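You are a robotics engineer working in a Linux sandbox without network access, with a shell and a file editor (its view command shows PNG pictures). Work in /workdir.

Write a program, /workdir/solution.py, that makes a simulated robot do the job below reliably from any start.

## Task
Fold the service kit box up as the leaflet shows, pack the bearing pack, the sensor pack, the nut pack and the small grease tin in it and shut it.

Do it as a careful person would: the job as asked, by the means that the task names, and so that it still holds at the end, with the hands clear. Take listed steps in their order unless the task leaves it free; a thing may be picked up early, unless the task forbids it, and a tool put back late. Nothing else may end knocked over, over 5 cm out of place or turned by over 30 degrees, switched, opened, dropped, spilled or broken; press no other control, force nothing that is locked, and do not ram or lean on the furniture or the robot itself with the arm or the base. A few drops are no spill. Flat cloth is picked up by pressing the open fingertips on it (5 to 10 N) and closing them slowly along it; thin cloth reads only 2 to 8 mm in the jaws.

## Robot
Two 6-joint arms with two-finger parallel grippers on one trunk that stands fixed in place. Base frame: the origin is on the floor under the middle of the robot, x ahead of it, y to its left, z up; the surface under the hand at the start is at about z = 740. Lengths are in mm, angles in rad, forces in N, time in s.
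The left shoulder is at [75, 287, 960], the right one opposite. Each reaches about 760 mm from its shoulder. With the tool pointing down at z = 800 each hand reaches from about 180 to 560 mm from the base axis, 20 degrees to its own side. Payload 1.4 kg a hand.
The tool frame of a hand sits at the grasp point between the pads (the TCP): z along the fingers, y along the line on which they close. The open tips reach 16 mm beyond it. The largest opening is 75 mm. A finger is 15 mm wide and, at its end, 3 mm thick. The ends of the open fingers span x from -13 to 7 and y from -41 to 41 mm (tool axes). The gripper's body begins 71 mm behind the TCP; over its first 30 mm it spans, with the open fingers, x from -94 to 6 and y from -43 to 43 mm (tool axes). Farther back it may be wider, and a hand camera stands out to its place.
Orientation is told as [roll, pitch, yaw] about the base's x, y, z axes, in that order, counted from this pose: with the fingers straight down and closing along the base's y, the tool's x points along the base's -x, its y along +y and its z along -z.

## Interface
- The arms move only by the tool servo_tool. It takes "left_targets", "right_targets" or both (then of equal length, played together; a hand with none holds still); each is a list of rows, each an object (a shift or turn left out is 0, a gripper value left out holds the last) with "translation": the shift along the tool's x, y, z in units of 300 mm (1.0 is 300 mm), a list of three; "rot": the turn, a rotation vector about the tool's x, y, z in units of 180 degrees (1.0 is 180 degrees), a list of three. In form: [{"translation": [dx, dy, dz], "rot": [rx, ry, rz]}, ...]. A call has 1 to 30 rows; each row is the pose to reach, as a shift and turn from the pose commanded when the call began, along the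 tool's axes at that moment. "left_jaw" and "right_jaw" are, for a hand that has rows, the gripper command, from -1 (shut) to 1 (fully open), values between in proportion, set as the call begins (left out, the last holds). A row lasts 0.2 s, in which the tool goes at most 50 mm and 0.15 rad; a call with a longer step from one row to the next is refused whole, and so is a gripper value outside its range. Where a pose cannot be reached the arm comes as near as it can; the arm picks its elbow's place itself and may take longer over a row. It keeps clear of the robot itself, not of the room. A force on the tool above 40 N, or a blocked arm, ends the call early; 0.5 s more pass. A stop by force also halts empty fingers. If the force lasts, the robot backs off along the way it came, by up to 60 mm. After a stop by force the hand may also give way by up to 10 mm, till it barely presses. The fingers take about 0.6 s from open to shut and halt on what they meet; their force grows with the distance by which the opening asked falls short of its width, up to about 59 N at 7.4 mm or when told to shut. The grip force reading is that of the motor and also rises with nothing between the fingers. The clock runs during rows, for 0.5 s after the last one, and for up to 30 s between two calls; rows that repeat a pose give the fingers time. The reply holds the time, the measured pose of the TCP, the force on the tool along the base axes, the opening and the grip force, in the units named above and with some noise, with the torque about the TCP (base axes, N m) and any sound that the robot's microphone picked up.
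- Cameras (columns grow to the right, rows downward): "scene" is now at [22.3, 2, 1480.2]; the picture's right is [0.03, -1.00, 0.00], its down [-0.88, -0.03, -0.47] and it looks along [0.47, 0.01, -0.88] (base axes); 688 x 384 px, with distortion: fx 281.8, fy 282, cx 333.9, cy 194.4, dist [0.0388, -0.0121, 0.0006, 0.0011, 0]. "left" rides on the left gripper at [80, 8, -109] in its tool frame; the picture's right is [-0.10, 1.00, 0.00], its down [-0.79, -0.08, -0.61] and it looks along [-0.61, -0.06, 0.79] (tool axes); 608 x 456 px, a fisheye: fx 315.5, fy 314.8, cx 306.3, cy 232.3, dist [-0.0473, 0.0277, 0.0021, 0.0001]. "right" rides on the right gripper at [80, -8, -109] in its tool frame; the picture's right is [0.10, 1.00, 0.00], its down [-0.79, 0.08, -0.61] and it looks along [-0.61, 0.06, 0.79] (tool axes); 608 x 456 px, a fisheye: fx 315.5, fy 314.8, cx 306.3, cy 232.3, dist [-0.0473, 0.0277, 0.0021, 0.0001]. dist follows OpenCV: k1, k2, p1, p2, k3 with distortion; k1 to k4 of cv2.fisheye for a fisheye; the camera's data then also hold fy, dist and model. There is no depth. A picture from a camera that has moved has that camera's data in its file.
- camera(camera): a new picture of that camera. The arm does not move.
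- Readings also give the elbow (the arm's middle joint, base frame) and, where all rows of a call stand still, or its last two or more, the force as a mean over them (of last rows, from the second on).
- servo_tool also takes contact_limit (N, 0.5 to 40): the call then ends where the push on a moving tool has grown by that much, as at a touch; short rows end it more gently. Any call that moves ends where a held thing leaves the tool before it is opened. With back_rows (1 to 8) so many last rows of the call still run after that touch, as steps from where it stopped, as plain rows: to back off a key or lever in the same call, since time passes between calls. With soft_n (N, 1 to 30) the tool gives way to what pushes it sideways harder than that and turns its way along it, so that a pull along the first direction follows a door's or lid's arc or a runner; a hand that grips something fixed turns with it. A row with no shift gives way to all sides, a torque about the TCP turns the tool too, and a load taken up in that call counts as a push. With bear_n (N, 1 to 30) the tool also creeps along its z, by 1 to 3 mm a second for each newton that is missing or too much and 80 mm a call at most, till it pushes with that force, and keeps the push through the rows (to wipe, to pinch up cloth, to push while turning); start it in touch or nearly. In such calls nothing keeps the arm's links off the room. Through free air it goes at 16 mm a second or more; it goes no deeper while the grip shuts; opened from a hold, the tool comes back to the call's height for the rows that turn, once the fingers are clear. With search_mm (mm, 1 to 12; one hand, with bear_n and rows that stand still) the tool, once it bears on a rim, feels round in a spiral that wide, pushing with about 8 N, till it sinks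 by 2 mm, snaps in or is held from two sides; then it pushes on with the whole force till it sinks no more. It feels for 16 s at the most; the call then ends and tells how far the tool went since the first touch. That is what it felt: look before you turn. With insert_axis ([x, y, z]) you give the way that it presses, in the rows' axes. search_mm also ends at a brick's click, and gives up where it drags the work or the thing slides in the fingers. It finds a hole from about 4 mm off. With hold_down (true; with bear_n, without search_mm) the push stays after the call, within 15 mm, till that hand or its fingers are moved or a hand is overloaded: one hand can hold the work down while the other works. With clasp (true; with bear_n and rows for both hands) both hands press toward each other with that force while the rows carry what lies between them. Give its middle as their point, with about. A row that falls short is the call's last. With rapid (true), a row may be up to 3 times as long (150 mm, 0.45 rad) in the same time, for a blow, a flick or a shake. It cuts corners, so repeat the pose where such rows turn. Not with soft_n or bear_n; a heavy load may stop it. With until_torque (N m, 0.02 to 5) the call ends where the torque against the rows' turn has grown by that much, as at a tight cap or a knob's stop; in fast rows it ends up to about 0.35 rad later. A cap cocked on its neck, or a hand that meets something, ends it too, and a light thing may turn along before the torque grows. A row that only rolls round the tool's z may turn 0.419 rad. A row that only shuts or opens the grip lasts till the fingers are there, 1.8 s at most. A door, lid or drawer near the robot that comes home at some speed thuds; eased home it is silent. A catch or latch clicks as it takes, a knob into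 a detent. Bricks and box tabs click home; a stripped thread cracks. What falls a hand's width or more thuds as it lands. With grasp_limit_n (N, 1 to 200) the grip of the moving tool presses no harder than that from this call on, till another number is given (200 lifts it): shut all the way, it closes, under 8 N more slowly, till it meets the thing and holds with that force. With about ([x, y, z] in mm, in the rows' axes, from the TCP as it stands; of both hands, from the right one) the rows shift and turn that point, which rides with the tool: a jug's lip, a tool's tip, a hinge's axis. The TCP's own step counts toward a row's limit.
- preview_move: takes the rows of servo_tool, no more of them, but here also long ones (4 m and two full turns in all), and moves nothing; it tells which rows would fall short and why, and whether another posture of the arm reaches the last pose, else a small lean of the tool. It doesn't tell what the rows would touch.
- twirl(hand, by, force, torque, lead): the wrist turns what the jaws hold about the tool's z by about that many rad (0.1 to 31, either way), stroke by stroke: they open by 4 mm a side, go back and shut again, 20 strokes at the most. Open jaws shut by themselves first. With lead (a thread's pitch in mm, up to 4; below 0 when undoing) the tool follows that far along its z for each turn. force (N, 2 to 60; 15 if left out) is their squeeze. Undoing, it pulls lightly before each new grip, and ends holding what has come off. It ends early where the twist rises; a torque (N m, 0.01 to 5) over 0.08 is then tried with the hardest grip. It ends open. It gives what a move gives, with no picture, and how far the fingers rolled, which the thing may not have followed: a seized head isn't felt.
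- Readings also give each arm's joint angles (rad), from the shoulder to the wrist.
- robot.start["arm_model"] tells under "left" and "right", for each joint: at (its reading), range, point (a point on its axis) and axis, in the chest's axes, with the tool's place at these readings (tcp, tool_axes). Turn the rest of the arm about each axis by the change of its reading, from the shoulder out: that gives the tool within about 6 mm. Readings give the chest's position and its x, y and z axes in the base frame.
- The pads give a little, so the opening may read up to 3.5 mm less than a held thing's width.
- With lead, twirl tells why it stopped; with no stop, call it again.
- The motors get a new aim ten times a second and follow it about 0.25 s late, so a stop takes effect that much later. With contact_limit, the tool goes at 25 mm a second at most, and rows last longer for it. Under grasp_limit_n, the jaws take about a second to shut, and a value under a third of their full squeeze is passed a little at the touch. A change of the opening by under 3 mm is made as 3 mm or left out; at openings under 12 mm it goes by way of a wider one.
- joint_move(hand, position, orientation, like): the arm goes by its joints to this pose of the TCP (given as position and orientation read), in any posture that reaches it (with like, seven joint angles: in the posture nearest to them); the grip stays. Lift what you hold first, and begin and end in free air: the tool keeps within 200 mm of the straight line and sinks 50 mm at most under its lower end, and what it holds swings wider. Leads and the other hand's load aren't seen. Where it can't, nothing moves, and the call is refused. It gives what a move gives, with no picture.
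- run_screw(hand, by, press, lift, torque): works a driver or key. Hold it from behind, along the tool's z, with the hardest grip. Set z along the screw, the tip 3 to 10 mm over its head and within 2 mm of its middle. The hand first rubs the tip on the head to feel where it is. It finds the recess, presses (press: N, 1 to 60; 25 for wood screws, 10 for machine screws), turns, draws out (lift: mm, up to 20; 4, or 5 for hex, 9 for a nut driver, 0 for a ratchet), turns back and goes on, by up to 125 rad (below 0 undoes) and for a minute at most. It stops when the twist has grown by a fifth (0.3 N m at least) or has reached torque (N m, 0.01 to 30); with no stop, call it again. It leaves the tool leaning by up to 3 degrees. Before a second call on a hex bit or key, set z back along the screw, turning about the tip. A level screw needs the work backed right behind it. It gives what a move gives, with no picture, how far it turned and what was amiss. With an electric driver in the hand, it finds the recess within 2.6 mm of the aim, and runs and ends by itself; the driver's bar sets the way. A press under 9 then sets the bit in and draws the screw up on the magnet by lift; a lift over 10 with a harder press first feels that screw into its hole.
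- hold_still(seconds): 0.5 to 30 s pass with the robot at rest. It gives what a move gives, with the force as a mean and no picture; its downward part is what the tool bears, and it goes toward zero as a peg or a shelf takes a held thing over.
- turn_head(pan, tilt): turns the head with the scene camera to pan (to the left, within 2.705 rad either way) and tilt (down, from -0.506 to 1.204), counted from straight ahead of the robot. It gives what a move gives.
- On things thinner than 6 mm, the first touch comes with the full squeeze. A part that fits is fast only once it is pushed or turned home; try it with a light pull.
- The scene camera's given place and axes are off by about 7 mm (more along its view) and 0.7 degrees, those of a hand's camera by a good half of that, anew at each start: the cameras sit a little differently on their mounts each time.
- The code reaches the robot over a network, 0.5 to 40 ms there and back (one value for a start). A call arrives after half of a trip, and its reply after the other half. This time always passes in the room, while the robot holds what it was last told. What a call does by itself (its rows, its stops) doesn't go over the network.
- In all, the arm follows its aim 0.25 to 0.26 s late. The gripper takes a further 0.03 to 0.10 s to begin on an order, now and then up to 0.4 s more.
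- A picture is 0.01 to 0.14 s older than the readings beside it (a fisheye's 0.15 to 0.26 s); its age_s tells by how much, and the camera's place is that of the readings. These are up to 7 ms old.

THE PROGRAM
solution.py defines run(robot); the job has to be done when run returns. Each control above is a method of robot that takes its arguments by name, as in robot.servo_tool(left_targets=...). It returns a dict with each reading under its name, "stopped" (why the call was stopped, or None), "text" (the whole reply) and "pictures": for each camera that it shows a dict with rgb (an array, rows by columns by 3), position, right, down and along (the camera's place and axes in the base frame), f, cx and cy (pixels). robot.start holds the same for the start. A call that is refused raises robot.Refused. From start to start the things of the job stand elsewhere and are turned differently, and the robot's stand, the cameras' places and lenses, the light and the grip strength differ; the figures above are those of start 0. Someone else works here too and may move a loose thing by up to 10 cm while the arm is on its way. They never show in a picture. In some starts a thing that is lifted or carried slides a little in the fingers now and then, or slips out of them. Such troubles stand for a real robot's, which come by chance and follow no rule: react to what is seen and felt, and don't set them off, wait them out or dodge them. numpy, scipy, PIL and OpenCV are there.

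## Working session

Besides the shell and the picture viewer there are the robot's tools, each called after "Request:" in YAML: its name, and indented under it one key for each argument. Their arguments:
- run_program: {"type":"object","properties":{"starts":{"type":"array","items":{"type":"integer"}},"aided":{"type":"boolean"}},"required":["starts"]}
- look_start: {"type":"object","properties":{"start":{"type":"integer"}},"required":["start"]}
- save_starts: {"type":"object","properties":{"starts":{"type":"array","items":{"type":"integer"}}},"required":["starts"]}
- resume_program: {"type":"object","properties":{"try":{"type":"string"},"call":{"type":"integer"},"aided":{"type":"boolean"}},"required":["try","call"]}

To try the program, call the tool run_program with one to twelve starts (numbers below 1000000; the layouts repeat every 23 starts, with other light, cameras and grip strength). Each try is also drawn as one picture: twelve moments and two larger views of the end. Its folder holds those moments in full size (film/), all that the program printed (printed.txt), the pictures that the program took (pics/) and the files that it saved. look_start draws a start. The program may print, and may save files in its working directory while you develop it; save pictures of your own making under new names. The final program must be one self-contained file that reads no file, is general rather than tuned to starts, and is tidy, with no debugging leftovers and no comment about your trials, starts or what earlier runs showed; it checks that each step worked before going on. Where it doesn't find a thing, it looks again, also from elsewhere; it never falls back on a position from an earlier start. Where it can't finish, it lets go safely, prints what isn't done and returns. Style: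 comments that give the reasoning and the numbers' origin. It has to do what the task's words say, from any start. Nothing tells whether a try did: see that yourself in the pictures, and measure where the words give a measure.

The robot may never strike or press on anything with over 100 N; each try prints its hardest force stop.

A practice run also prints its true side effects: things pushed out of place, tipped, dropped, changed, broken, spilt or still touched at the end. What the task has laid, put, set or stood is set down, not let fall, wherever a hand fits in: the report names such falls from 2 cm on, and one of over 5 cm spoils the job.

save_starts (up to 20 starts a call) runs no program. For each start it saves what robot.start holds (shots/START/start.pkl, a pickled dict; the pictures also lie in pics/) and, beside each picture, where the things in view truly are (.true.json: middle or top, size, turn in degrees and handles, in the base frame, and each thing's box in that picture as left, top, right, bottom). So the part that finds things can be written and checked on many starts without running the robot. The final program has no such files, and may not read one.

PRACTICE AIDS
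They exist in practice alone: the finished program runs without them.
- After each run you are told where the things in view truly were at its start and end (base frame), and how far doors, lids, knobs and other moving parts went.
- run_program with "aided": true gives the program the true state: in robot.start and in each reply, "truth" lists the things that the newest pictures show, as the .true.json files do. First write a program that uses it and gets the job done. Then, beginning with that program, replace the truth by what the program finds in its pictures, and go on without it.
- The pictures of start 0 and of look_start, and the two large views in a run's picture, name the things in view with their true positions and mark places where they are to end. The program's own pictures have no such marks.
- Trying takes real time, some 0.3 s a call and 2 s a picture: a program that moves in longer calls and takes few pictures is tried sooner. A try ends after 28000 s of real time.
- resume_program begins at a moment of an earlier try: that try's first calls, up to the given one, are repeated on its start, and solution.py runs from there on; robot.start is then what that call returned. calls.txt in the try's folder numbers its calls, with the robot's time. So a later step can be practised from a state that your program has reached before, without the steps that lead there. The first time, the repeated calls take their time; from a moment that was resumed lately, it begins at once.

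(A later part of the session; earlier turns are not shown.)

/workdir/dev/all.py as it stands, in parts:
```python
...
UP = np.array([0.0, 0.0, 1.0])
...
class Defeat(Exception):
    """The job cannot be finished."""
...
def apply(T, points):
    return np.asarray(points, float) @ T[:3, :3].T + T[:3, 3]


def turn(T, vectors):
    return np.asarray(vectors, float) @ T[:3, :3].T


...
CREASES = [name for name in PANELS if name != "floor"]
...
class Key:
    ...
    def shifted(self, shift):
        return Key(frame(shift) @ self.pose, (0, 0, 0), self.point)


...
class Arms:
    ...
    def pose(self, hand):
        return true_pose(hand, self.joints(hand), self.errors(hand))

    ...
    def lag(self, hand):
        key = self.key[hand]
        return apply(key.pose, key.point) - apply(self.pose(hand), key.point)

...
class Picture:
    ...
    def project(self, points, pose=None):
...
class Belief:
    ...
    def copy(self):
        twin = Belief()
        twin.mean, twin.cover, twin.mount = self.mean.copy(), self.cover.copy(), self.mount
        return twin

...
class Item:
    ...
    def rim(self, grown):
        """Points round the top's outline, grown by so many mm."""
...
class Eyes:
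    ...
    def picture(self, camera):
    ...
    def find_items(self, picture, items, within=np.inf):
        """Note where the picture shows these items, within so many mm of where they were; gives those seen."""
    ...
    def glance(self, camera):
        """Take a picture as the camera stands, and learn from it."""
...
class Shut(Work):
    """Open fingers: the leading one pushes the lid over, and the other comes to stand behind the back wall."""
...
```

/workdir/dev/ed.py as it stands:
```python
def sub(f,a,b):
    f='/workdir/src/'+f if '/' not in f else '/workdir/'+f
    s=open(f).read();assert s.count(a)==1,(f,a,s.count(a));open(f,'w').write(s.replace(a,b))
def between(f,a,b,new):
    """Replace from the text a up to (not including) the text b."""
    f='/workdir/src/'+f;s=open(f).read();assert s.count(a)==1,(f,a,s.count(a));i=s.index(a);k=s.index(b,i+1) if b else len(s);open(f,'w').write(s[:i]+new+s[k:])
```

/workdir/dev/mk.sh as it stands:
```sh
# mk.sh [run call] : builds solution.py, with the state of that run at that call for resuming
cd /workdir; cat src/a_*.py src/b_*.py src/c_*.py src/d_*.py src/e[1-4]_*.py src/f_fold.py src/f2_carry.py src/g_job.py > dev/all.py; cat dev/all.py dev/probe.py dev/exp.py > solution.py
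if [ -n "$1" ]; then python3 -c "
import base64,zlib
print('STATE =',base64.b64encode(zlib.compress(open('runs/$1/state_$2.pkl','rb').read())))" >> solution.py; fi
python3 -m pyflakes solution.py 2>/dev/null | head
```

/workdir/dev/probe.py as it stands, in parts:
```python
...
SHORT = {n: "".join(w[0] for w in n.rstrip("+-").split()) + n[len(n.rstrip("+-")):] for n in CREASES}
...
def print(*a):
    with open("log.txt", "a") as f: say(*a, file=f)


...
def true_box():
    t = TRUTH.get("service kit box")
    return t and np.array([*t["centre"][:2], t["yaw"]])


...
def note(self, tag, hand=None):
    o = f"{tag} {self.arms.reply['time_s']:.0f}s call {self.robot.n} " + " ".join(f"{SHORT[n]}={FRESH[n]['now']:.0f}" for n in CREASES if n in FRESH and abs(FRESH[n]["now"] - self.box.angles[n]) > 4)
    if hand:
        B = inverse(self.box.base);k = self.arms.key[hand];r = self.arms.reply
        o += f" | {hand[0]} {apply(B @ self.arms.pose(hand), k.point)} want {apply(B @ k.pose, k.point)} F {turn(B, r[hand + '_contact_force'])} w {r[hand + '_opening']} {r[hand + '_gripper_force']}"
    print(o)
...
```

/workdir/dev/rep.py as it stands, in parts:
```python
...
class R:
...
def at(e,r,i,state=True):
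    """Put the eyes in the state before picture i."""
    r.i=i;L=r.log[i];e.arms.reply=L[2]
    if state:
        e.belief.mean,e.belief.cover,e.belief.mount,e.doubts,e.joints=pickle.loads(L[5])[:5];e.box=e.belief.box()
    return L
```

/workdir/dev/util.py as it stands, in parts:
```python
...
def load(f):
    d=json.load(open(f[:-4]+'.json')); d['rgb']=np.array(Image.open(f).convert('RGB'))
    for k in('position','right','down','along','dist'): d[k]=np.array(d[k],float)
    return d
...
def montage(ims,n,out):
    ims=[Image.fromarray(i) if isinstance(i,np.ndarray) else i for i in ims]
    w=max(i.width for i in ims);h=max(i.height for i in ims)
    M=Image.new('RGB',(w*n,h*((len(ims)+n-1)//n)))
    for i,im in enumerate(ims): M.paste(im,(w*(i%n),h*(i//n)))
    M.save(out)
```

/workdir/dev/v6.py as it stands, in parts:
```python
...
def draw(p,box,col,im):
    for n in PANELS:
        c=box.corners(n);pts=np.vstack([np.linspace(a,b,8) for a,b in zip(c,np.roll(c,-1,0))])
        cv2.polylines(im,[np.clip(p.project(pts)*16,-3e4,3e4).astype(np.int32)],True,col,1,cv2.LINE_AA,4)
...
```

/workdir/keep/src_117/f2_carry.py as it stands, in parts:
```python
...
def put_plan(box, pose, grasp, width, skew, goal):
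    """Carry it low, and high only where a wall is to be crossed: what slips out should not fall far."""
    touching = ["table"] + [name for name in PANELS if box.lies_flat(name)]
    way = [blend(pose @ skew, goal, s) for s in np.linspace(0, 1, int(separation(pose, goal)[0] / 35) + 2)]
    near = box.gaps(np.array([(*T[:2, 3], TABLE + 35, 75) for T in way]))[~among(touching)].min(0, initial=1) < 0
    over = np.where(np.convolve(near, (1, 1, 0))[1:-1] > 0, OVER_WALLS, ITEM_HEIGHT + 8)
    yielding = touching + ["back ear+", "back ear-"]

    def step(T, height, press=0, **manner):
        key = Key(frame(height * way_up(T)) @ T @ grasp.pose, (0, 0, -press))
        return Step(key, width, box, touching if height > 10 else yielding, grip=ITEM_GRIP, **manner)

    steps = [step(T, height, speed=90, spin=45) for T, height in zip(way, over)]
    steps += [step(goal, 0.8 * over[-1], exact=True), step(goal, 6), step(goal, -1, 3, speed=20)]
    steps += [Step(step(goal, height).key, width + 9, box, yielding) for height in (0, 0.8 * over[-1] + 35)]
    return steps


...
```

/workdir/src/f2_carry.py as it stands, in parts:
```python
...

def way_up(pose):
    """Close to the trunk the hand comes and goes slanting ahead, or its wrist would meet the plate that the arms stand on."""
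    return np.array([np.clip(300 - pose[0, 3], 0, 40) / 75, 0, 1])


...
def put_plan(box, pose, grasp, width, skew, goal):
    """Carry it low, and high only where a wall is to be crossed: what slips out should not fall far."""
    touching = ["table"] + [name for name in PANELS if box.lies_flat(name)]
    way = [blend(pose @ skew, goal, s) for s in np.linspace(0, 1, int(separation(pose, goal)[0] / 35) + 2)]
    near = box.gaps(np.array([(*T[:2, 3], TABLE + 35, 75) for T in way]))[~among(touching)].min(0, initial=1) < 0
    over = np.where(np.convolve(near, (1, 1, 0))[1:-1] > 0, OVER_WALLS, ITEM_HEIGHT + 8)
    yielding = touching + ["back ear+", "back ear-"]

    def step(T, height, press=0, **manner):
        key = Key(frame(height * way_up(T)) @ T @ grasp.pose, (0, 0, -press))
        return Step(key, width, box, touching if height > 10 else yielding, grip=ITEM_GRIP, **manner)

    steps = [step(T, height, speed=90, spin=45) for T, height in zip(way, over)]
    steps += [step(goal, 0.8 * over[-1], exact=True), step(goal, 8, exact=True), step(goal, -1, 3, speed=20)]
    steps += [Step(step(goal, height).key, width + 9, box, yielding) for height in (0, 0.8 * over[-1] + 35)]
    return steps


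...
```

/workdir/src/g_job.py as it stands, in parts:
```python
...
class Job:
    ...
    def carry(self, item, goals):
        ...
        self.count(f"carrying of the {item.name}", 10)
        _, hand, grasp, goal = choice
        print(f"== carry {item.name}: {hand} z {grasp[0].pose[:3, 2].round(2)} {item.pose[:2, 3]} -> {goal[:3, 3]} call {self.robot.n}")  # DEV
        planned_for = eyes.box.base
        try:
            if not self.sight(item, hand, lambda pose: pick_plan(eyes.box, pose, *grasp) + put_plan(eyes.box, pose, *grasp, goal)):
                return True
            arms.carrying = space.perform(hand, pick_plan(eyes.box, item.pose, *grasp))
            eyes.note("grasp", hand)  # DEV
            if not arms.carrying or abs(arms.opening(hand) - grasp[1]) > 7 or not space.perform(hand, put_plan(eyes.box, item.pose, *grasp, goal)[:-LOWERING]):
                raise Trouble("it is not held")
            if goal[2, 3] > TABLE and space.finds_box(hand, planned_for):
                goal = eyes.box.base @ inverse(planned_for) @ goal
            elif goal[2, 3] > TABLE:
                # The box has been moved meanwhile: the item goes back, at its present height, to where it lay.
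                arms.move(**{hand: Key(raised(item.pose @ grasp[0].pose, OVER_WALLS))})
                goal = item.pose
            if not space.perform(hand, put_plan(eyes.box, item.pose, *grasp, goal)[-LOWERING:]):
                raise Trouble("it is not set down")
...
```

```bash
cd /workdir && cat runs/118_start116/glances.txt | head -n 20 | cut -c1-100; cat dev/v6.py; cat src/e2_belief.py
```

```text
  #1 r 1393s 30/30 d[1.2 0.9 0.3] e[-4 1 0]
  #2 r 1407s 45/46 d[ 1.2  0.9 -0.3] e[-5 0 0]
  #3 r 1409s 2/36 LOST d[0. 0. 0.] e[-5 0 0]
  #4 r 1421s 92/95 d[-1.8  0.4 -0.3] e[-4 0 -0]
  #5 r 1435s 108/108 d[-0.7 -0.2  0.3] e[-3 0 -0]
  #6 r 1439s 40/52 d[ 1.  -0.2  1. ] e[-4 1 -0]
  #7 r 1453s 63/69 d[ 0.6 -2.3  0.1] e[-5 1 0]
  #8 r 1465s 78/79 d[-0.9  1.7 -0.3] e[-4 0 -0]
  #9 l 1474s 77/77 d[-0.7 -0.6 -0.5] e[-3 1 -0]
  #10 l 1492s 94/94 d[ 1.1  0.6 -0.3] e[-4 2 0]
  #11 r 1502s 27/27 d[-0.9  0.9  0.2] e[-4 2 0]
  #12 r 1514s 122/124 d[ 2.6 -1.1 -0.8] e[-4 2 0]
  #13 r 1528s 101/106 d[-0.2 -0.1 -0.4] e[-4 2 0] be+=87(77)
  #14 r 1533s 94/95 d[-1.7 -2.2 -1. ] e[-4 3 0] be+=87(77)
  #15 r 1544s 118/121 d[-1.6  0.5  0.3] e[-4 3 0] be+=87(77)
  #16 r 1558s 131/131 d[ 1.  -0.5  0. ] e[-5 3 0] be+=87(77)
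  #17 r 1561s 131/131 d[-0.3 -0.9 -0.9] e[-4 3 0] be+=87(77)
  #18 l 1571s 81/88 d[-3.2  1.4 -0.2] e[-4 2 -0]
  #19 r 1603s 76/76 d[-0.   0.3 -0.1] e[-4 2 -0] b=35?(13) l=-1? fl=74?
  #20 l 1603s 0/0 d[0. 0. 0.] e[-4 2 -0] b=13?(13) l=32? fl=69
"""v6.py run n1,n2..: replay glances (numbers as printed) and draw them."""
from rep import *
def draw(p,box,col,im):
    for n in PANELS:
        c=box.corners(n);pts=np.vstack([np.linspace(a,b,8) for a,b in zip(c,np.roll(c,-1,0))])
        cv2.polylines(im,[np.clip(p.project(pts)*16,-3e4,3e4).astype(np.int32)],True,col,1,cv2.LINE_AA,4)
if __name__=='__main__':
  ims=[]
  for spec in sys.argv[1:]:
    run,ns=spec.split(':');r=R(run);e=Eyes(r)
    for n in map(int,ns.split(',')):
        L=at(e,r,n-1);e.pictures=[];d=dict(e.doubts);p=e.glance(L[0]);im=p.data['rgb'].copy()
        im[p.seen==0]//=2;draw(p,e.box,(255,255,0),im)
        print(n,L[0],d,{k:round(e.box.angles[k]) for k in d},e.doubts,e.last[1].sum(),len(e.last[1]))
        if d and hasattr(e,'curve') and not e.lost: print(dict(zip(e.curve[0][::3].round().astype(int).tolist(),(e.curve[1]-e.curve[1].min())[::3].round().astype(int).tolist())))
        cv2.putText(im,f'{run} #{n}',(5,20),0,.6,(255,255,255),2);ims.append(im)
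  montage(ims,2,'../pics/m.png')


# ---------------------------------------------------------------- what the pictures tell of the box and the arms
# One Kalman filter holds the errors of both arms and of the head's camera, the box's place and its creases'
# angles. Its measurements are the places where the box's outline shows against something that is not card.

ERRORS = {"left": slice(0, 24), "right": slice(24, 48), "scene": slice(48, 54)}
PLACE, ANGLES = slice(54, 57), slice(57, 71)
# An arm's errors: joint offsets and sag in hundredths of a rad (per N m), then nudges of its stand and of its tool.
ARM_MEAN = np.concatenate([np.zeros(6), (0, 0.1, 0.1, 1.2, 1.2, 0), np.zeros(12)])
ARM_SPREAD = np.array([1.5, 2.5, 2.5, 5, 3, 5, 0, 0.15, 0.3, 0.6, 0.6, 0.5, 9, 6, 4, 2.5, 2.5, 2.5, 1, 1, 1, 1.5, 1.5, 1.5])
SCENE_SPREAD = np.array([7, 7, 11, 2.5, 2.5, 2.5])
FAMILIES = np.array([among(with_children(name)) for name in CREASES]).T


def rim_points():
    """Points every 7 mm along all panels' rims: the panel's number, the point and the outward direction."""
    rows = []
    for i, panel in enumerate(PANELS.values()):
        for a, b, normal in zip(panel.outline, np.roll(panel.outline, -1, 0), panel.normals):
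            count = int(np.linalg.norm(b - a) / 7)
            rows += [(i, *(a + (b - a) * (k + 0.5) / count), CARD / 2, *normal, 0) for k in range(count)]
    rows = np.array(rows)
    return rows[:, 0].astype(int), rows[:, 1:4], rows[:, 4:]


RIM_PANEL, RIM_POINT, RIM_OUTWARD = rim_points()
RIM_CUT = ((RIM_POINT + RIM_OUTWARD)[:, :2] @ NORMALS - OFFSETS).max(2).min(0) > 0          # not a crease


def placed_rims(box):
    """Where the rims' points are, with their outward directions and their panels' normals."""
    frames = np.array([box.frames[name] for name in PANELS])[RIM_PANEL]
    points, outward = (np.einsum("nij,nj->ni", frames[:, :3, :3], v) for v in (RIM_POINT, RIM_OUTWARD))
    return points + frames[:, :3, 3], outward, frames[:, :3, 2]


def dots(a, b):
    return (a * b).sum(-1, keepdims=True)


def units(vectors):
    return vectors / (np.linalg.norm(vectors, axis=-1, keepdims=True) + 1e-12)


def outline(box, picture, doubts):
    """The points of the box's outline in a picture: their panels, places, and outward directions across the view.

    Left out are the panels beyond a crease in doubt, and all that they may cover.
    """
    (points, outward, face), eye = placed_rims(box), picture.pose[:3, 3]
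    view = points - eye
    # Where the rim itself shows, the outline is its far edge.
    points = points + face * CARD / 2 * np.sign(dots(view, face)) * -np.sign(dots(view, outward))
    across_view = units(np.cross(np.cross(face, outward), view))
    facing = dots(across_view, outward)
    across_view *= np.sign(facing)
    beyond = points + across_view * (3 + 3 * np.linalg.norm(view, axis=1)[:, None] / picture.data["f"])
    rays = units(beyond - eye)
    free = np.isinf(box.hits(eye, rays)).all(0) & (abs(facing[:, 0]) > 0.08)
    # A rim just inside the outline of a nearer panel is hidden by it.
    grazing = points[free] + across_view[free] / 2
    free[free] = np.isinf(box.hits(eye, units(grazing - eye))).all(0)
    for name, (_, spread) in doubts.items():
        free &= ~among(with_children(name))[RIM_PANEL]
        for angle in np.clip(box.angles[name] + np.array([-1.2, -0.6, 0.6, 1.2]) * spread, 0, 180):
            free[free] = np.isinf(box.but({name: angle}).hits(eye, rays[free], with_children(name))).all(0)
    return RIM_PANEL[free], points[free], across_view[free]


def find_edges(picture, uv, normals, spread):
    """Along each normal, how far it is to the likeliest change from card to something else; NaN where none shows."""
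    reach = np.clip(3 * spread + 2.5, 0, 60)
    s = np.arange(-np.ceil(reach.max()) - 3, np.ceil(reach.max()) + 3.1, 0.5)
    lines = uv[:, None] + s[:, None] * normals[:, None]
    warmth = sample(picture.rgb @ np.float32([1, -0.5, -0.5]), lines)
    card, seen = sample(picture.card, lines), sample(picture.seen, lines)
    fall = warmth[:, 4:-8] - warmth[:, 8:-4]
    peak = (fall >= np.roll(fall, 1, 1)) & (fall > np.roll(fall, -1, 1)) & (fall > 10)
    peak &= (card[:, :-12] > 0.5) & (card[:, 12:] < 0.5) & (seen[:, 6:-6] > 0.9) & (abs(s[6:-6]) < reach[:, None])
    peak[:, [0, -1]] = False
    best = np.where(peak, np.log(np.clip(fall, 1, 30)) - (s[6:-6] / reach[:, None]) ** 2, -9).argmax(1).clip(1, fall.shape[1] - 2)
    before, at, after = (fall[np.arange(len(uv)), best + k] for k in (-1, 0, 1))
    return np.where(peak.any(1), s[6:-6][best] + 0.25 * (after - before) / (2 * at - before - after + 1e-9), np.nan)


class Belief:
    def __init__(self):
        self.mean = np.concatenate([ARM_MEAN, ARM_MEAN, np.zeros(23)])
        self.cover = np.diag(np.concatenate([ARM_SPREAD, ARM_SPREAD, SCENE_SPREAD, np.zeros(3), np.full(14, 0.7)]) ** 2)
        self.mount = {}

    def box(self):
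        x, y, yaw = self.mean[PLACE]
        return Shape(on_table(x, y, yaw / 200), dict(zip(CREASES, self.mean[ANGLES])))

    def spreads(self):
        return dict(zip(CREASES, np.sqrt(self.cover.diagonal()[ANGLES])))

    def copy(self):
        twin = Belief()
        twin.mean, twin.cover, twin.mount = self.mean.copy(), self.cover.copy(), self.mount
        return twin

    def assume(self, slots, values, spread):
        """Forget what was known of these entries."""
        self.mean[slots], self.cover[slots], self.cover[:, slots] = values, 0, 0
        self.loosen(slots, spread)

    def loosen(self, slots, spread):
        slots = np.arange(len(self.mean))[slots]
        self.cover[slots, slots] += np.square(spread)

    def camera(self, picture, mean):
        errors = mean[ERRORS[picture.camera]]
        if picture.camera == "scene":
            return picture.reported @ nudge(errors)
        return true_pose(picture.camera, picture.joints, errors) @ self.mount[picture.camera]

    def motions(self, picture, box):
        """How a unit of each entry moves the box against the camera: rows of (shift at the origin, turn)."""
        rows = np.zeros((len(self.mean), 6))
        for i in np.r_[ERRORS[picture.camera]]:
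            change = picture.pose @ inverse(self.camera(picture, self.mean + 0.01 * (np.arange(len(self.mean)) == i)))
            rows[i] = np.append(change[:3, 3], rotvec(change[:3, :3])) / 0.01
        pivots = [(box.base[:3, 3], UP / 200)] + [(C[:3, 3], -np.radians(C[:3, 1])) for C in map(box.crease, CREASES)]
        rows[PLACE.start:ANGLES.stop] = [*np.eye(6)[:2], *(np.append(np.cross(point, axis), axis) for point, axis in pivots)]
        return rows

    def align(self, picture, doubts):
        """Fit the outline to a picture. Gives each point's panel and whether it was found."""
        prior, cover, floor = self.mean.copy(), self.cover, 0
        picture.pose = self.camera(picture, prior)
        motions = self.motions(picture, self.box())
        for _ in range(6):
            panels, points, outward = outline(self.box(), picture, doubts)
            uv = picture.project(points)
            used = sample(picture.seen > picture.yellow, uv) > 0.9 if len(uv) else []
            if np.sum(used) < 8:
                self.mean = prior
                return panels[:0], np.zeros(0, bool)
            panels, points, outward, uv = panels[used], points[used], outward[used], uv[used]
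            slopes = np.stack([picture.project(points + 0.1 * step) - uv for step in np.eye(3)], 2) / 0.1
            along = np.einsum("nij,nj->ni", slopes, np.cross(outward, points - picture.pose[:3, 3]))
            normals = units(along[:, ::-1] * (1, -1))
            pull = np.einsum("ni,nij->nj", normals, slopes)
            normals, pull = (v * np.sign(dots(pull, outward)) for v in (normals, pull))
            J = np.column_stack([pull, np.cross(points, pull)]) @ motions.T
            J[:, ANGLES] *= FAMILIES[panels]
            spread = np.maximum(np.sqrt(((J @ cover) * J).sum(1)), floor)
            offsets = find_edges(picture, uv, normals, spread)
            found = np.isfinite(offsets)
            # An edge is good to half a pixel and the blank's measures to half a mm; five neighbours share their errors.
            noise = np.hypot(0.5, 0.5 * np.linalg.norm(pull[found], axis=1))
            J, wanted = J[found], offsets[found] + J[found] @ (self.mean - prior)
            for softness in (0.6, 0.3, 0.15, 0.08):
                misses = wanted - J @ (self.mean - prior)
                weights = 1 / (5 * noise ** 2) / (1 + (misses / (1.5 * noise + softness * spread[found])) ** 2) ** 2
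                cover = np.linalg.solve(np.eye(len(prior)) + self.cover @ (J.T * weights) @ J, self.cover)
                self.mean = prior + cover @ J.T @ (weights * wanted)
            picture.pose, floor = self.camera(picture, self.mean), np.median(spread) / 2.5
        self.cover = (cover + cover.T) / 2
        misses = abs(wanted - J @ (self.mean - prior))
        found[found] = misses < 1 + 2 * noise
        return panels, found


def locate(box, pictures, spans, counts):
    """The shift and turn (as in PLACE) that lay the box over most card in these pictures."""
    points = np.vstack([apply(box.frames[name], RIM_POINT[RIM_PANEL == i][::4] - 4 * RIM_OUTWARD[RIM_PANEL == i][::4])
                        for i, name in enumerate(PANELS)]) - box.base[:3, 3]
    maps = [cv2.GaussianBlur((2.0 * picture.card - 1) * picture.seen, (0, 0), 1.5).astype(np.float32) for picture in pictures]

    def score(rows):
        placed = np.einsum("rij,nj->rni", [rz(yaw / 200) for yaw in rows[:, 2]], points) + (rows * (1, 1, 0))[:, None] + box.base[:3, 3]
        return sum(sample(image, picture.project(placed)).mean(1) for image, picture in zip(maps, pictures)) / len(pictures)

    return best_of(score, (0, 0, 0), spans, counts)


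def misfit(box, name, shapes, picture):
    """How badly each of these shapes, which differ from the box beyond one crease, explains a picture.

    It is the area (cm2) in which card is wrongly there or missing, and the length (cm) of cut edges that do not
    show, less that of those that do. Only these tell a panel from the card behind it.
    """
    family, eye = with_children(name), picture.pose[:3, 3]
    corners = picture.project(np.vstack([shape.corners(other) for shape in shapes[::3] + shapes[-1:] for other in family]))
    low, high = (np.clip(v, 0, np.array(picture.card.shape[::-1]) - 1).astype(int) for v in (corners.min(0) - 8, corners.max(0) + 8))
    step = int(np.sqrt(np.prod(high - low) / 4000)) + 1
    v, u = (a.ravel() for a in np.mgrid[low[1]:high[1]:step, low[0]:high[0]:step])
    v, u = (a[picture.seen[v, u] > 0] for a in (v, u))
    if len(u) < 30:
        return np.zeros(len(shapes))
    rays, card = picture.rays(np.column_stack([u, v])), picture.card[v, u]
    bare = np.isinf(box.hits(eye, rays, [other for other in PANELS if other not in family])).all(0)
    pixel = np.linalg.norm(box.crease(name)[:3, 3] - eye) / picture.data["f"]          # mm
    own = among(family)[RIM_PANEL]
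    drawn = np.zeros(picture.card.shape, np.uint8)

    def edges(shape, chosen):
        points = placed_rims(shape)[0][chosen]
        distances = np.linalg.norm(points - eye, axis=1)
        uv = picture.project(points)
        return uv[(shape.hits(eye, units(points - eye)).min(0) > distances - 7) & (sample(picture.seen, uv) > 0.9)]

    # An edge that the other panels account for is no evidence.
    for spot in edges(box, ~own):
        cv2.circle(drawn, tuple(spot.astype(int)), int(5 / pixel) + 1, 1, -1)
    evidence = (0.45 - picture.edges) * (1 - drawn)
    costs = []
    for shape in shapes:
        wrong = np.isinf(shape.hits(eye, rays[bare], family)).all(0) == card[bare]
        uv = edges(shape, own & RIM_CUT)
        costs.append((wrong.sum() * (step * pixel / 10) ** 2, 0.7 * sample(evidence, uv).sum() if len(uv) else 0))
    return np.sum(costs, 1)
```

```bash
cd /workdir/dev && export OMP_NUM_THREADS=1 OPENBLAS_NUM_THREADS=1 && cat rep.py; cat > _t2.py <<'E'
from rep import *
from v6 import draw
run=sys.argv[1]
r=R(run);j=load(sys.argv[2],sys.argv[3]);e=j.eyes;e.robot=r;ims=[]
for n in map(int,sys.argv[4].split(',')):
    L=at(e,r,n-1);e.pictures=[];p=e.glance(L[0]);im=p.data['rgb'].copy();draw(p,e.box,(255,255,0),im);T=L[3]
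    seen=e.find_items(p,e.items.values());o=f'#{n} {e.last[1].sum()}/{len(e.last[1])}'
    for it in seen:
        o+=f' | {it.name[:3]} {it.pose[:2,3]} true {T[it.name]["centre"]} {T[it.name]["yaw"]}'
        for uv in p.project(apply(it.pose,it.rim(0))): cv2.circle(im,tuple(uv.astype(int)),1,(255,0,255),-1)
    print(o);cv2.putText(im,f'#{n}',(5,20),0,.6,(255,255,255),2);ims.append(im)
montage(ims,2,'../pics/m.png')
E
python3 _t2.py 118_start116 117_start116 692 3,6,7,18
```

```text
"""Replays logged pictures."""
from util import *
import time,sys,re
def source(names=None):
    import os
    return open('/workdir/dev/all.py').read()
VERBOSE=[]
exec(source())
def entries(run):
    out=[]
    with open(f'/workdir/runs/{run}/log.pkl','rb') as f:
        while True:
            try: e=list(pickle.load(f))
            except EOFError: return out
            e[1]['rgb']=cv2.imdecode(e[1]['rgb'],1);out.append(e)
class R:
    def __init__(s,run): s.start=pickle.load(open(f'/workdir/runs/{run}/start.pkl','rb'));s.log=entries(run);s.i=0
    def camera(s,camera):
        e=s.log[s.i];assert e[0]==camera;return {'pictures':{camera:e[1]}}
def at(e,r,i,state=True):
    """Put the eyes in the state before picture i."""
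    r.i=i;L=r.log[i];e.arms.reply=L[2]
    if state:
        e.belief.mean,e.belief.cover,e.belief.mount,e.doubts,e.joints=pickle.loads(L[5])[:5];e.box=e.belief.box()
    return LTraceback (most recent call last):
  File "/workdir/dev/_t2.py", line 4, in <module>
    r=R(run);j=load(sys.argv[2],sys.argv[3]);e=j.eyes;e.robot=r;ims=[]
               ~~~~^^^^^^^^^^^^^^^^^^^^^^^^^
TypeError: load() takes 1 positional argument but 2 were given
```

View /workdir/pics/m.png

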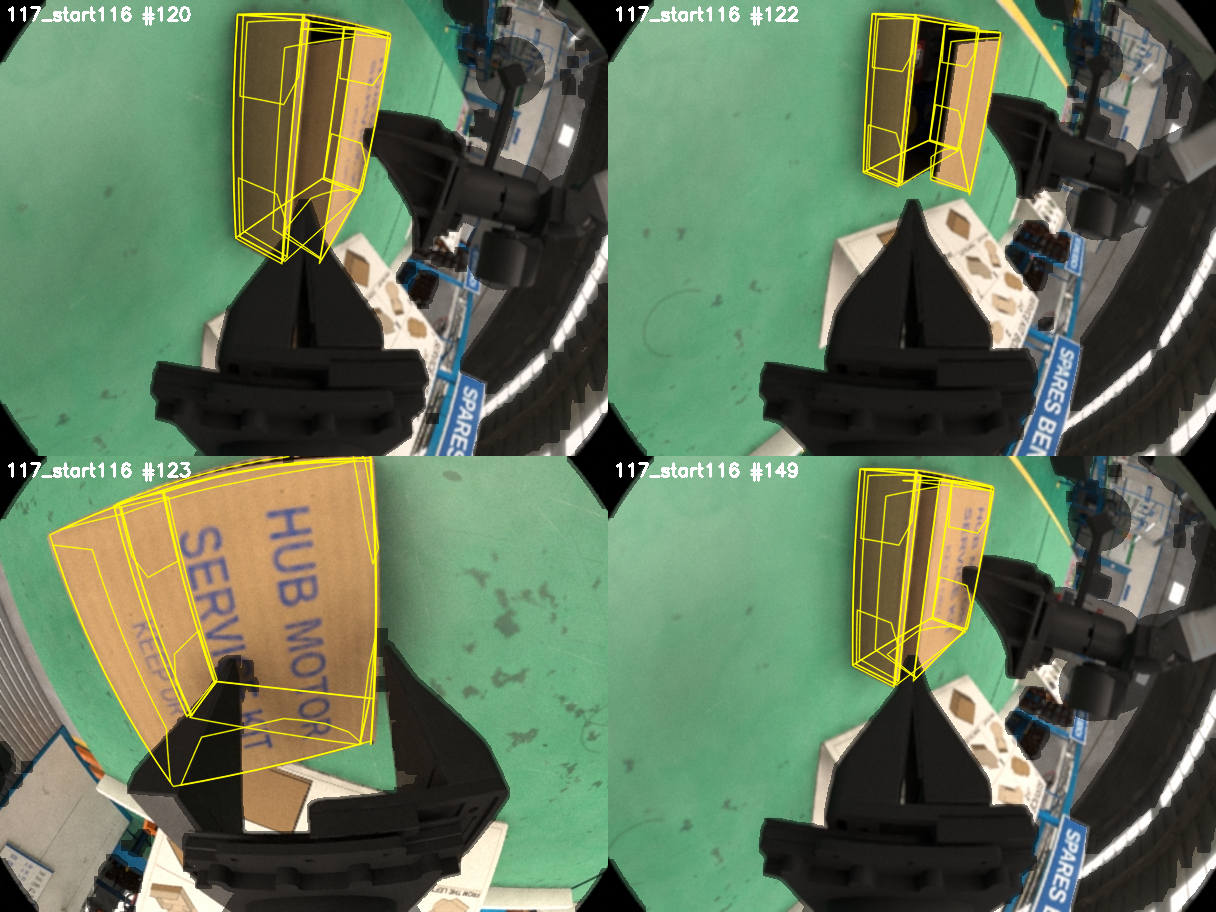

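```bash
cd /workdir/dev && export OMP_NUM_THREADS=1 OPENBLAS_NUM_THREADS=1 && sed -i 's/^run=sys.argv\[1\]/import off\nrun=sys.argv[1]/; s/j=load(/j=off.load(/' _t2.py && python3 _t2.py 118_start116 117_start116 692 3,6,7,18
```

```text
  #1 r 1409s 2/36 LOST d[0. 0. 0.] e[-5 0 0]
#3 2/36 | bea [ 399.1 -171.8] true [403.0, -173.0, 749.0] 169.0 | sen [ 511.3 -197.1] true [515.0, -200.0, 749.0] 90.0 | nut [ 256.9 -224.9] true [259.0, -225.0, 749.0] 166.0 | sma [ 278.  -153.1] true [281.0, -153.0, 749.0] -7.0
#6 40/52 | sen [ 510.2 -199.1] true [515.0, -200.0, 749.0] 90.0
#7 63/69 | bea [423.3  70. ] true [429.0, 68.0, 752.0] 110.0
#18 81/88 | sen [424.4 -62.9] true [428.0, -67.0, 752.0] 81.0
```

View /workdir/pics/m.png

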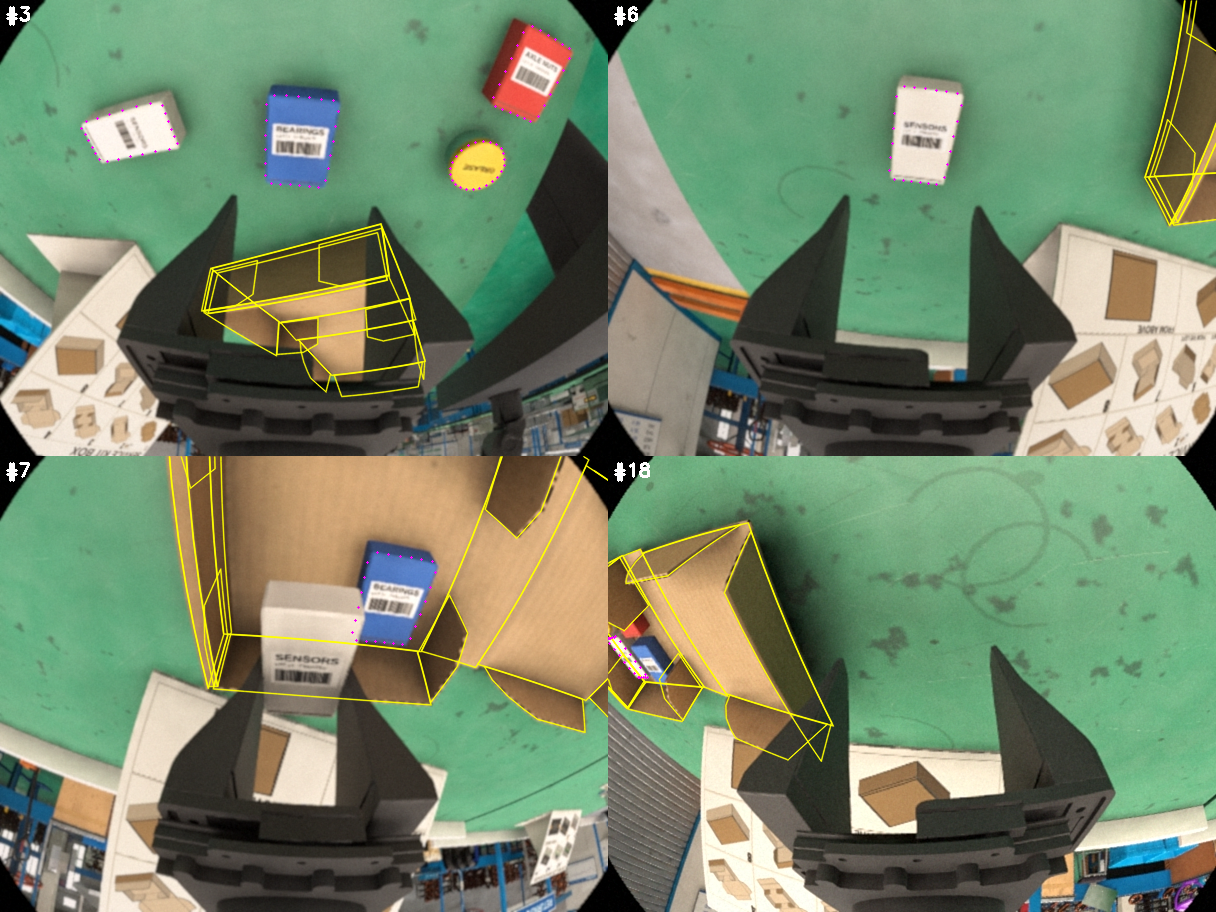

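```bash
cd /workdir/dev && cat > _e.py <<'E'
from ed import *
sub('f2_carry.py','step(goal, 8, exact=True), step(goal, -1, 3','step(goal, 6), step(goal, -1, 3')
sub('f2_carry.py','''def way_up(pose):''','''def as_held(pose, grasp, width, skew, lag):
    """The grasp as it has come about: the shutting jaws centre an item across them, but not along their pads."""
    along = np.cross(UP, grasp.pose[:3, 1])
    return grasp.shifted(-along * (turn(pose @ skew, along) @ lag)), width, skew


def way_up(pose):''')
sub('g_job.py','''            eyes.note("grasp", hand)  # DEV
''','''            eyes.note("grasp", hand)  # DEV
            grasp = as_held(item.pose, *grasp, arms.lag(hand))
''')
E
python3 _e.py; cat > exp.py <<'E'
STOP_AT = None
VERBOSE += [1, 1]
_gu = Shut.give_up
def gu(self, space, hand):
    space.eyes.note("stuck", hand); space.eyes.picture("left"); space.eyes.picture("right"); space.eyes.picture("scene")
    print({SHORT[n]: round(FRESH[n]["now"]) for n in CREASES if n in FRESH}, true_box())
    raise Defeat("stop here")
Shut.give_up = gu
E
cd ..; sh dev/mk.sh 118_start116 795
```

```text
(no output)
```

Request:
resume_program:
  try: "118_start116"
  call: 795
  aided: true

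```text
start 116: the program ran to its end; ended at 1599 s after 33 calls; force stops 0; side effects: kit box roll is still touched; kit box lid is still touched; picture: runs/119_start116/film.png
truly, at the start (base frame, mm): service kit box middle [389.0, 69.0, 741.0], turned -3.0 degrees; bearing pack middle [422.0, -259.0, 749.0], turned 171.0 degrees; service kit box inside top [389.0, 71.0, 743.0], turned -3.0 degrees; sensor pack middle [522.0, -142.0, 749.0], turned 13.0 degrees; nut pack middle [259.0, -225.0, 749.0], turned 166.0 degrees; small grease tin middle [281.0, -153.0, 749.0], turned -7.0 degrees; service kit box left side middle [272.0, 75.0, 741.0], turned to 0.0 degrees (shut 90.0, open 0.0); service kit box left back ear middle [277.0, 176.0, 741.0], turned to 0.0 degrees (shut 90.0, open 0.0); service kit box back wall middle [394.0, 171.0, 741.0], turned to -0.0 degrees (shut 90.0, open 0.0); service kit box left front ear middle [267.0, -28.0, 741.0], turned to -0.0 degrees (shut 90.0, open 0.0); service kit box front wall middle [384.0, -33.0, 741.0], turned to -0.0 degrees (shut 90.0, open 0.0); service kit box wall top middle [383.0, -62.0, 741.0], turned to -0.0 degrees (shut 90.0, open 0.0); service kit box right side middle [506.0, 64.0, 741.0], turned to 0.0 degrees (shut 90.0, open 0.0); service kit box inner wall middle [382.0, -90.0, 741.0], turned to -0.0 degrees (shut 90.0, open 0.0); service kit box left lid wing middle [292.0, 276.0, 741.0], turned to 0.0 degrees (shut 90.0, open 0.0); service kit box lid middle [399.0, 268.0, 741.0], turned to 0.0 degrees (shut 90.0, open 0.0)
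truly, at the end (base frame, mm): service kit box middle [409.0, -40.0, 741.0], turned -10.0 degrees; bearing pack middle [451.0, -17.0, 752.0], turned 80.0 degrees; service kit box inside top [409.0, -39.0, 743.0], turned -10.0 degrees; sensor pack middle [429.0, -65.0, 752.0], turned 81.0 degrees; nut pack middle [378.0, -1.0, 752.0], turned 81.0 degrees; small grease tin middle [365.0, -60.0, 752.0], turned -98.0 degrees; service kit box wall top middle [396.0, -113.0, 793.0], turned to 87.9 degrees (shut 90.0, open 0.0); service kit box front wall middle [396.0, -116.0, 767.0], turned to 89.9 degrees (shut 90.0, open 0.0); service kit box lid middle [421.0, 33.0, 844.0], turned to 68.5 degrees (shut 90.0, open 0.0); service kit box inner wall middle [397.0, -109.0, 768.0], turned to 91.3 degrees (shut 90.0, open 0.0); service kit box left front ear middle [335.0, -102.0, 767.0], turned to 89.6 degrees (shut 90.0, open 0.0); service kit box lid flap middle [412.0, -22.0, 902.0], turned to 70.4 degrees (shut 90.0, open 0.0); service kit box left lid wing middle [334.0, 29.0, 837.0], turned to 95.1 degrees (shut 90.0, open 0.0); service kit box right lid wing middle [503.0, 0.0, 837.0], turned to 91.5 degrees (shut 90.0, open 0.0); service kit box back wall middle [424.0, 51.0, 761.0], turned to 50.6 degrees (shut 90.0, open 0.0); service kit box left back ear middle [356.0, 34.0, 767.0], turned to 107.7 degrees (shut 90.0, open 0.0)
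truly, parts that move: service kit box left side turns from 90 (shut) to 0 (open) degrees: 0 at the start, 0 to 89.7 on the way, 89.6 at the end; service kit box left back ear turns from 90 (shut) to 0 (open) degrees: 0 at the start, 0 to 107.7 on the way, 107.7 at the end; service kit box back wall turns from 90 (shut) to 0 (open) degrees: -0 at the start, -0 to 50.6 on the way, 50.6 at the end; service kit box left front ear turns from 90 (shut) to 0 (open) degrees: -0 at the start, -0 to 89.6 on the way, 89.6 at the end; service kit box front wall turns from 90 (shut) to 0 (open) degrees: -0 at the start, -0 to 89.9 on the way, 89.9 at the end; service kit box wall top turns from 90 (shut) to 0 (open) degrees: -0 at the start, -0 to 89.2 on the way, 87.9 at the end; service kit box right side turns from 90 (shut) to 0 (open) degrees: 0 at the start, 0 to 89.5 on the way, 89 at the end; service kit box inner wall turns from 90 (shut) to 0 (open) degrees: -0 at the start, -0 to 91.3 on the way, 91.3 at the end
FAILED Defeat('stop here') 
end call 828 1599s real 100s cpu 1s
```

```bash
cd /workdir; grep -v "^-- " runs/119_start116/log.txt | cut -c1-220; ls runs/119_start116/pics; python3 -c "
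from PIL import Image
import glob
fs=sorted(glob.glob('runs/119_start116/pics/*.png'))[-3:]
m=Image.new('RGB',(1216,900))
m.paste(Image.open(fs[0]),(0,0));m.paste(Image.open(fs[1]),(608,0));m.paste(Image.open(fs[2]).crop((280,130,480,280)).resize((592,444),Image.LANCZOS),(0,456))
m.paste(Image.open('runs/119_start116/film.png').crop((200,700,480,900)).resize((608,434),Image.LANCZOS),(608,456))
m.save('pics/m.png')"
```

```text
== shut of the lid: left 35 [1, -12] 0 call 795
  #1 r 1561s 131/131 d[-1.  -0.9 -0.7] e[-3 3 -0] be+=86(77)
step 0 1562s call 798 be+=77 | r [  -5.2 -116.2   83.8] want [   0.  -115.4   88.6] F [ 0.7  0.4 -0.9] w 9.2 0.1
exact 1565s call 801 be+=77 | r [   1.2 -115.5   89.9] want [   0.  -115.4   88.6] F [-0.4  0.3  0. ] w 9.2 0.1
step 1 1567s call 802 be+=77 | r [ -4.  -82.6  56.1] want [  0.  -81.9  58.5] F [-0.3 -0.6  0.1] w 9.2 0.0
step 2 1568s call 803 be+=77 | r [ -3.9 -74.3  54.8] want [  0.  -71.9  57.5] F [-0.8 -2.3  2. ] w 9.2 0.0
step 3 1570s call 804 be+=77 | r [ -4.1 -76.9  49.7] want [  0.  -71.9  54.5] F [-0.5 -1.4 13.8] w 9.9 3.9
step 4 1571s call 805 be+=77 | r [ -4.2 -76.8  49.8] want [  0.  -71.9  54.5] F [ 0.3 -1.6 13.4] w 9.9 4.4
step 0 1574s call 808  | l [-10.9 315.2  65.3] want [ -6.9 313.1  68.2] F [ 1.5  0.1 -0.2] w 69.8 0.0
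exact 1577s call 811  | l [ -6.6 312.1  68. ] want [ -6.9 313.1  68.2] F [ 0.5 -0.3 -0.7] w 69.8 0.0
step 1 1579s call 812  | l [  0.3 301.4  17.6] want [  3.5 303.9  20.1] F [-1.1 -0.1  1. ] w 69.8 0.1
exact 1582s call 815  | l [  2.4 304.2  18.3] want [  3.5 303.9  20.1] F [ 0.9 -0.   0.6] w 69.8 0.1
step 2 1583s call 816  | l [  4.5 286.8  19.6] want [  3.5 286.9  20.1] F [0.4 0.4 0.4] w 69.8 0.1
step 3 1584s call 817 fl=77 | l [  3.9 279.6  21.2] want [  3.5 286.9  20.1] F [0.3 1.1 0.1] w 69.8 0.1
steer 1.2 [0. 0.] lag [0.1 0. ] give [5. 0.] 1586s call 818 l=9 | l [  3.5 254.7  63.2] want [  3.5 253.6  62.8] F [-1.2  2.6  0.7] w 69.7 0.1
steer 1.2 [0. 0.] lag [0.3 0. ] give [5.5 0. ] 1588s call 819 l=25 | l [  3.7 231.5 101. ] want [  3.5 231.6 101.6] F [ 0.7  1.8 -1.2] w 69.7 0.2
steer 1.2 [0. 0.] lag [-2.5  0. ] give [5.7 0. ] 1590s call 820 l=41 | l [  4.1 196.2 131.9] want [  3.5 201.5 134.3] F [ 0.5  0.7 -0.2] w 69.7 0.0
steer 1.2 [-0.3  0. ] lag [-0.7  0.5] give [5.5 0. ] 1592s call 821 l=54 | l [  4.1 160.5 151.8] want [  3.2 164.1 157. ] F [ 1.6  1.6 -1.7] w 69.7 0.0
steer 1.3 [-0.4  0.1] lag [-3.   1.2] give [4.9 1. ] 1593s call 822 l=68 | l [  4.  117.8 158.1] want [  1.7 121.3 159.6] F [0.4 1.6 0.9] w 69.8 0.1
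steer 1.3 [-0.8  0.4] lag [-5.  2.] give [4.  4.3] 1595s call 823 b=41 l=69 | l [  1.1  78.3 149.3] want [  0.1  83.4 151.3] F [-0.1  0.2  0.5] w 69.8 0.0
steer 1.8 [-1.3  0.3] lag [4.2 4.1] give [3. 6.] 1596s call 824 b=48 l=69 be-=93 | l [  0.6  59.4 146.9] want [ -0.   54.3 149.8] F [-1.2  3.6  1.9] w 69.7 0.1
step 11 1599s call 825 b=50 l=69 be-=107 | l [ -5.1  53.5 142.1] want [ -0.   50.5 100.6] F [-4.3 10.7 16.1] w 69.8 0.6
shut of the lid: the left hand is held up
stuck 1599s call 825 b=50 l=69 be-=107 | l [ -5.1  53.5 142.1] want [ -0.   50.5 100.6] F [-4.3 10.7 16.1] w 69.8 0.6
{'f': 90, 't': 88, 'i': 91, 'b': 50, 'l': 68, 'fl': 70, 'w+': 92, 'fe-': 90, 'be-': 108, 'w-': 95} [409. -40. -10.]
855_right.json
855_right.png
857_right.json
857_right.png
867_left.json
867_left.png
886_left.json
886_left.png
887_right.json
887_right.png
888_scene.json
888_scene.png
```

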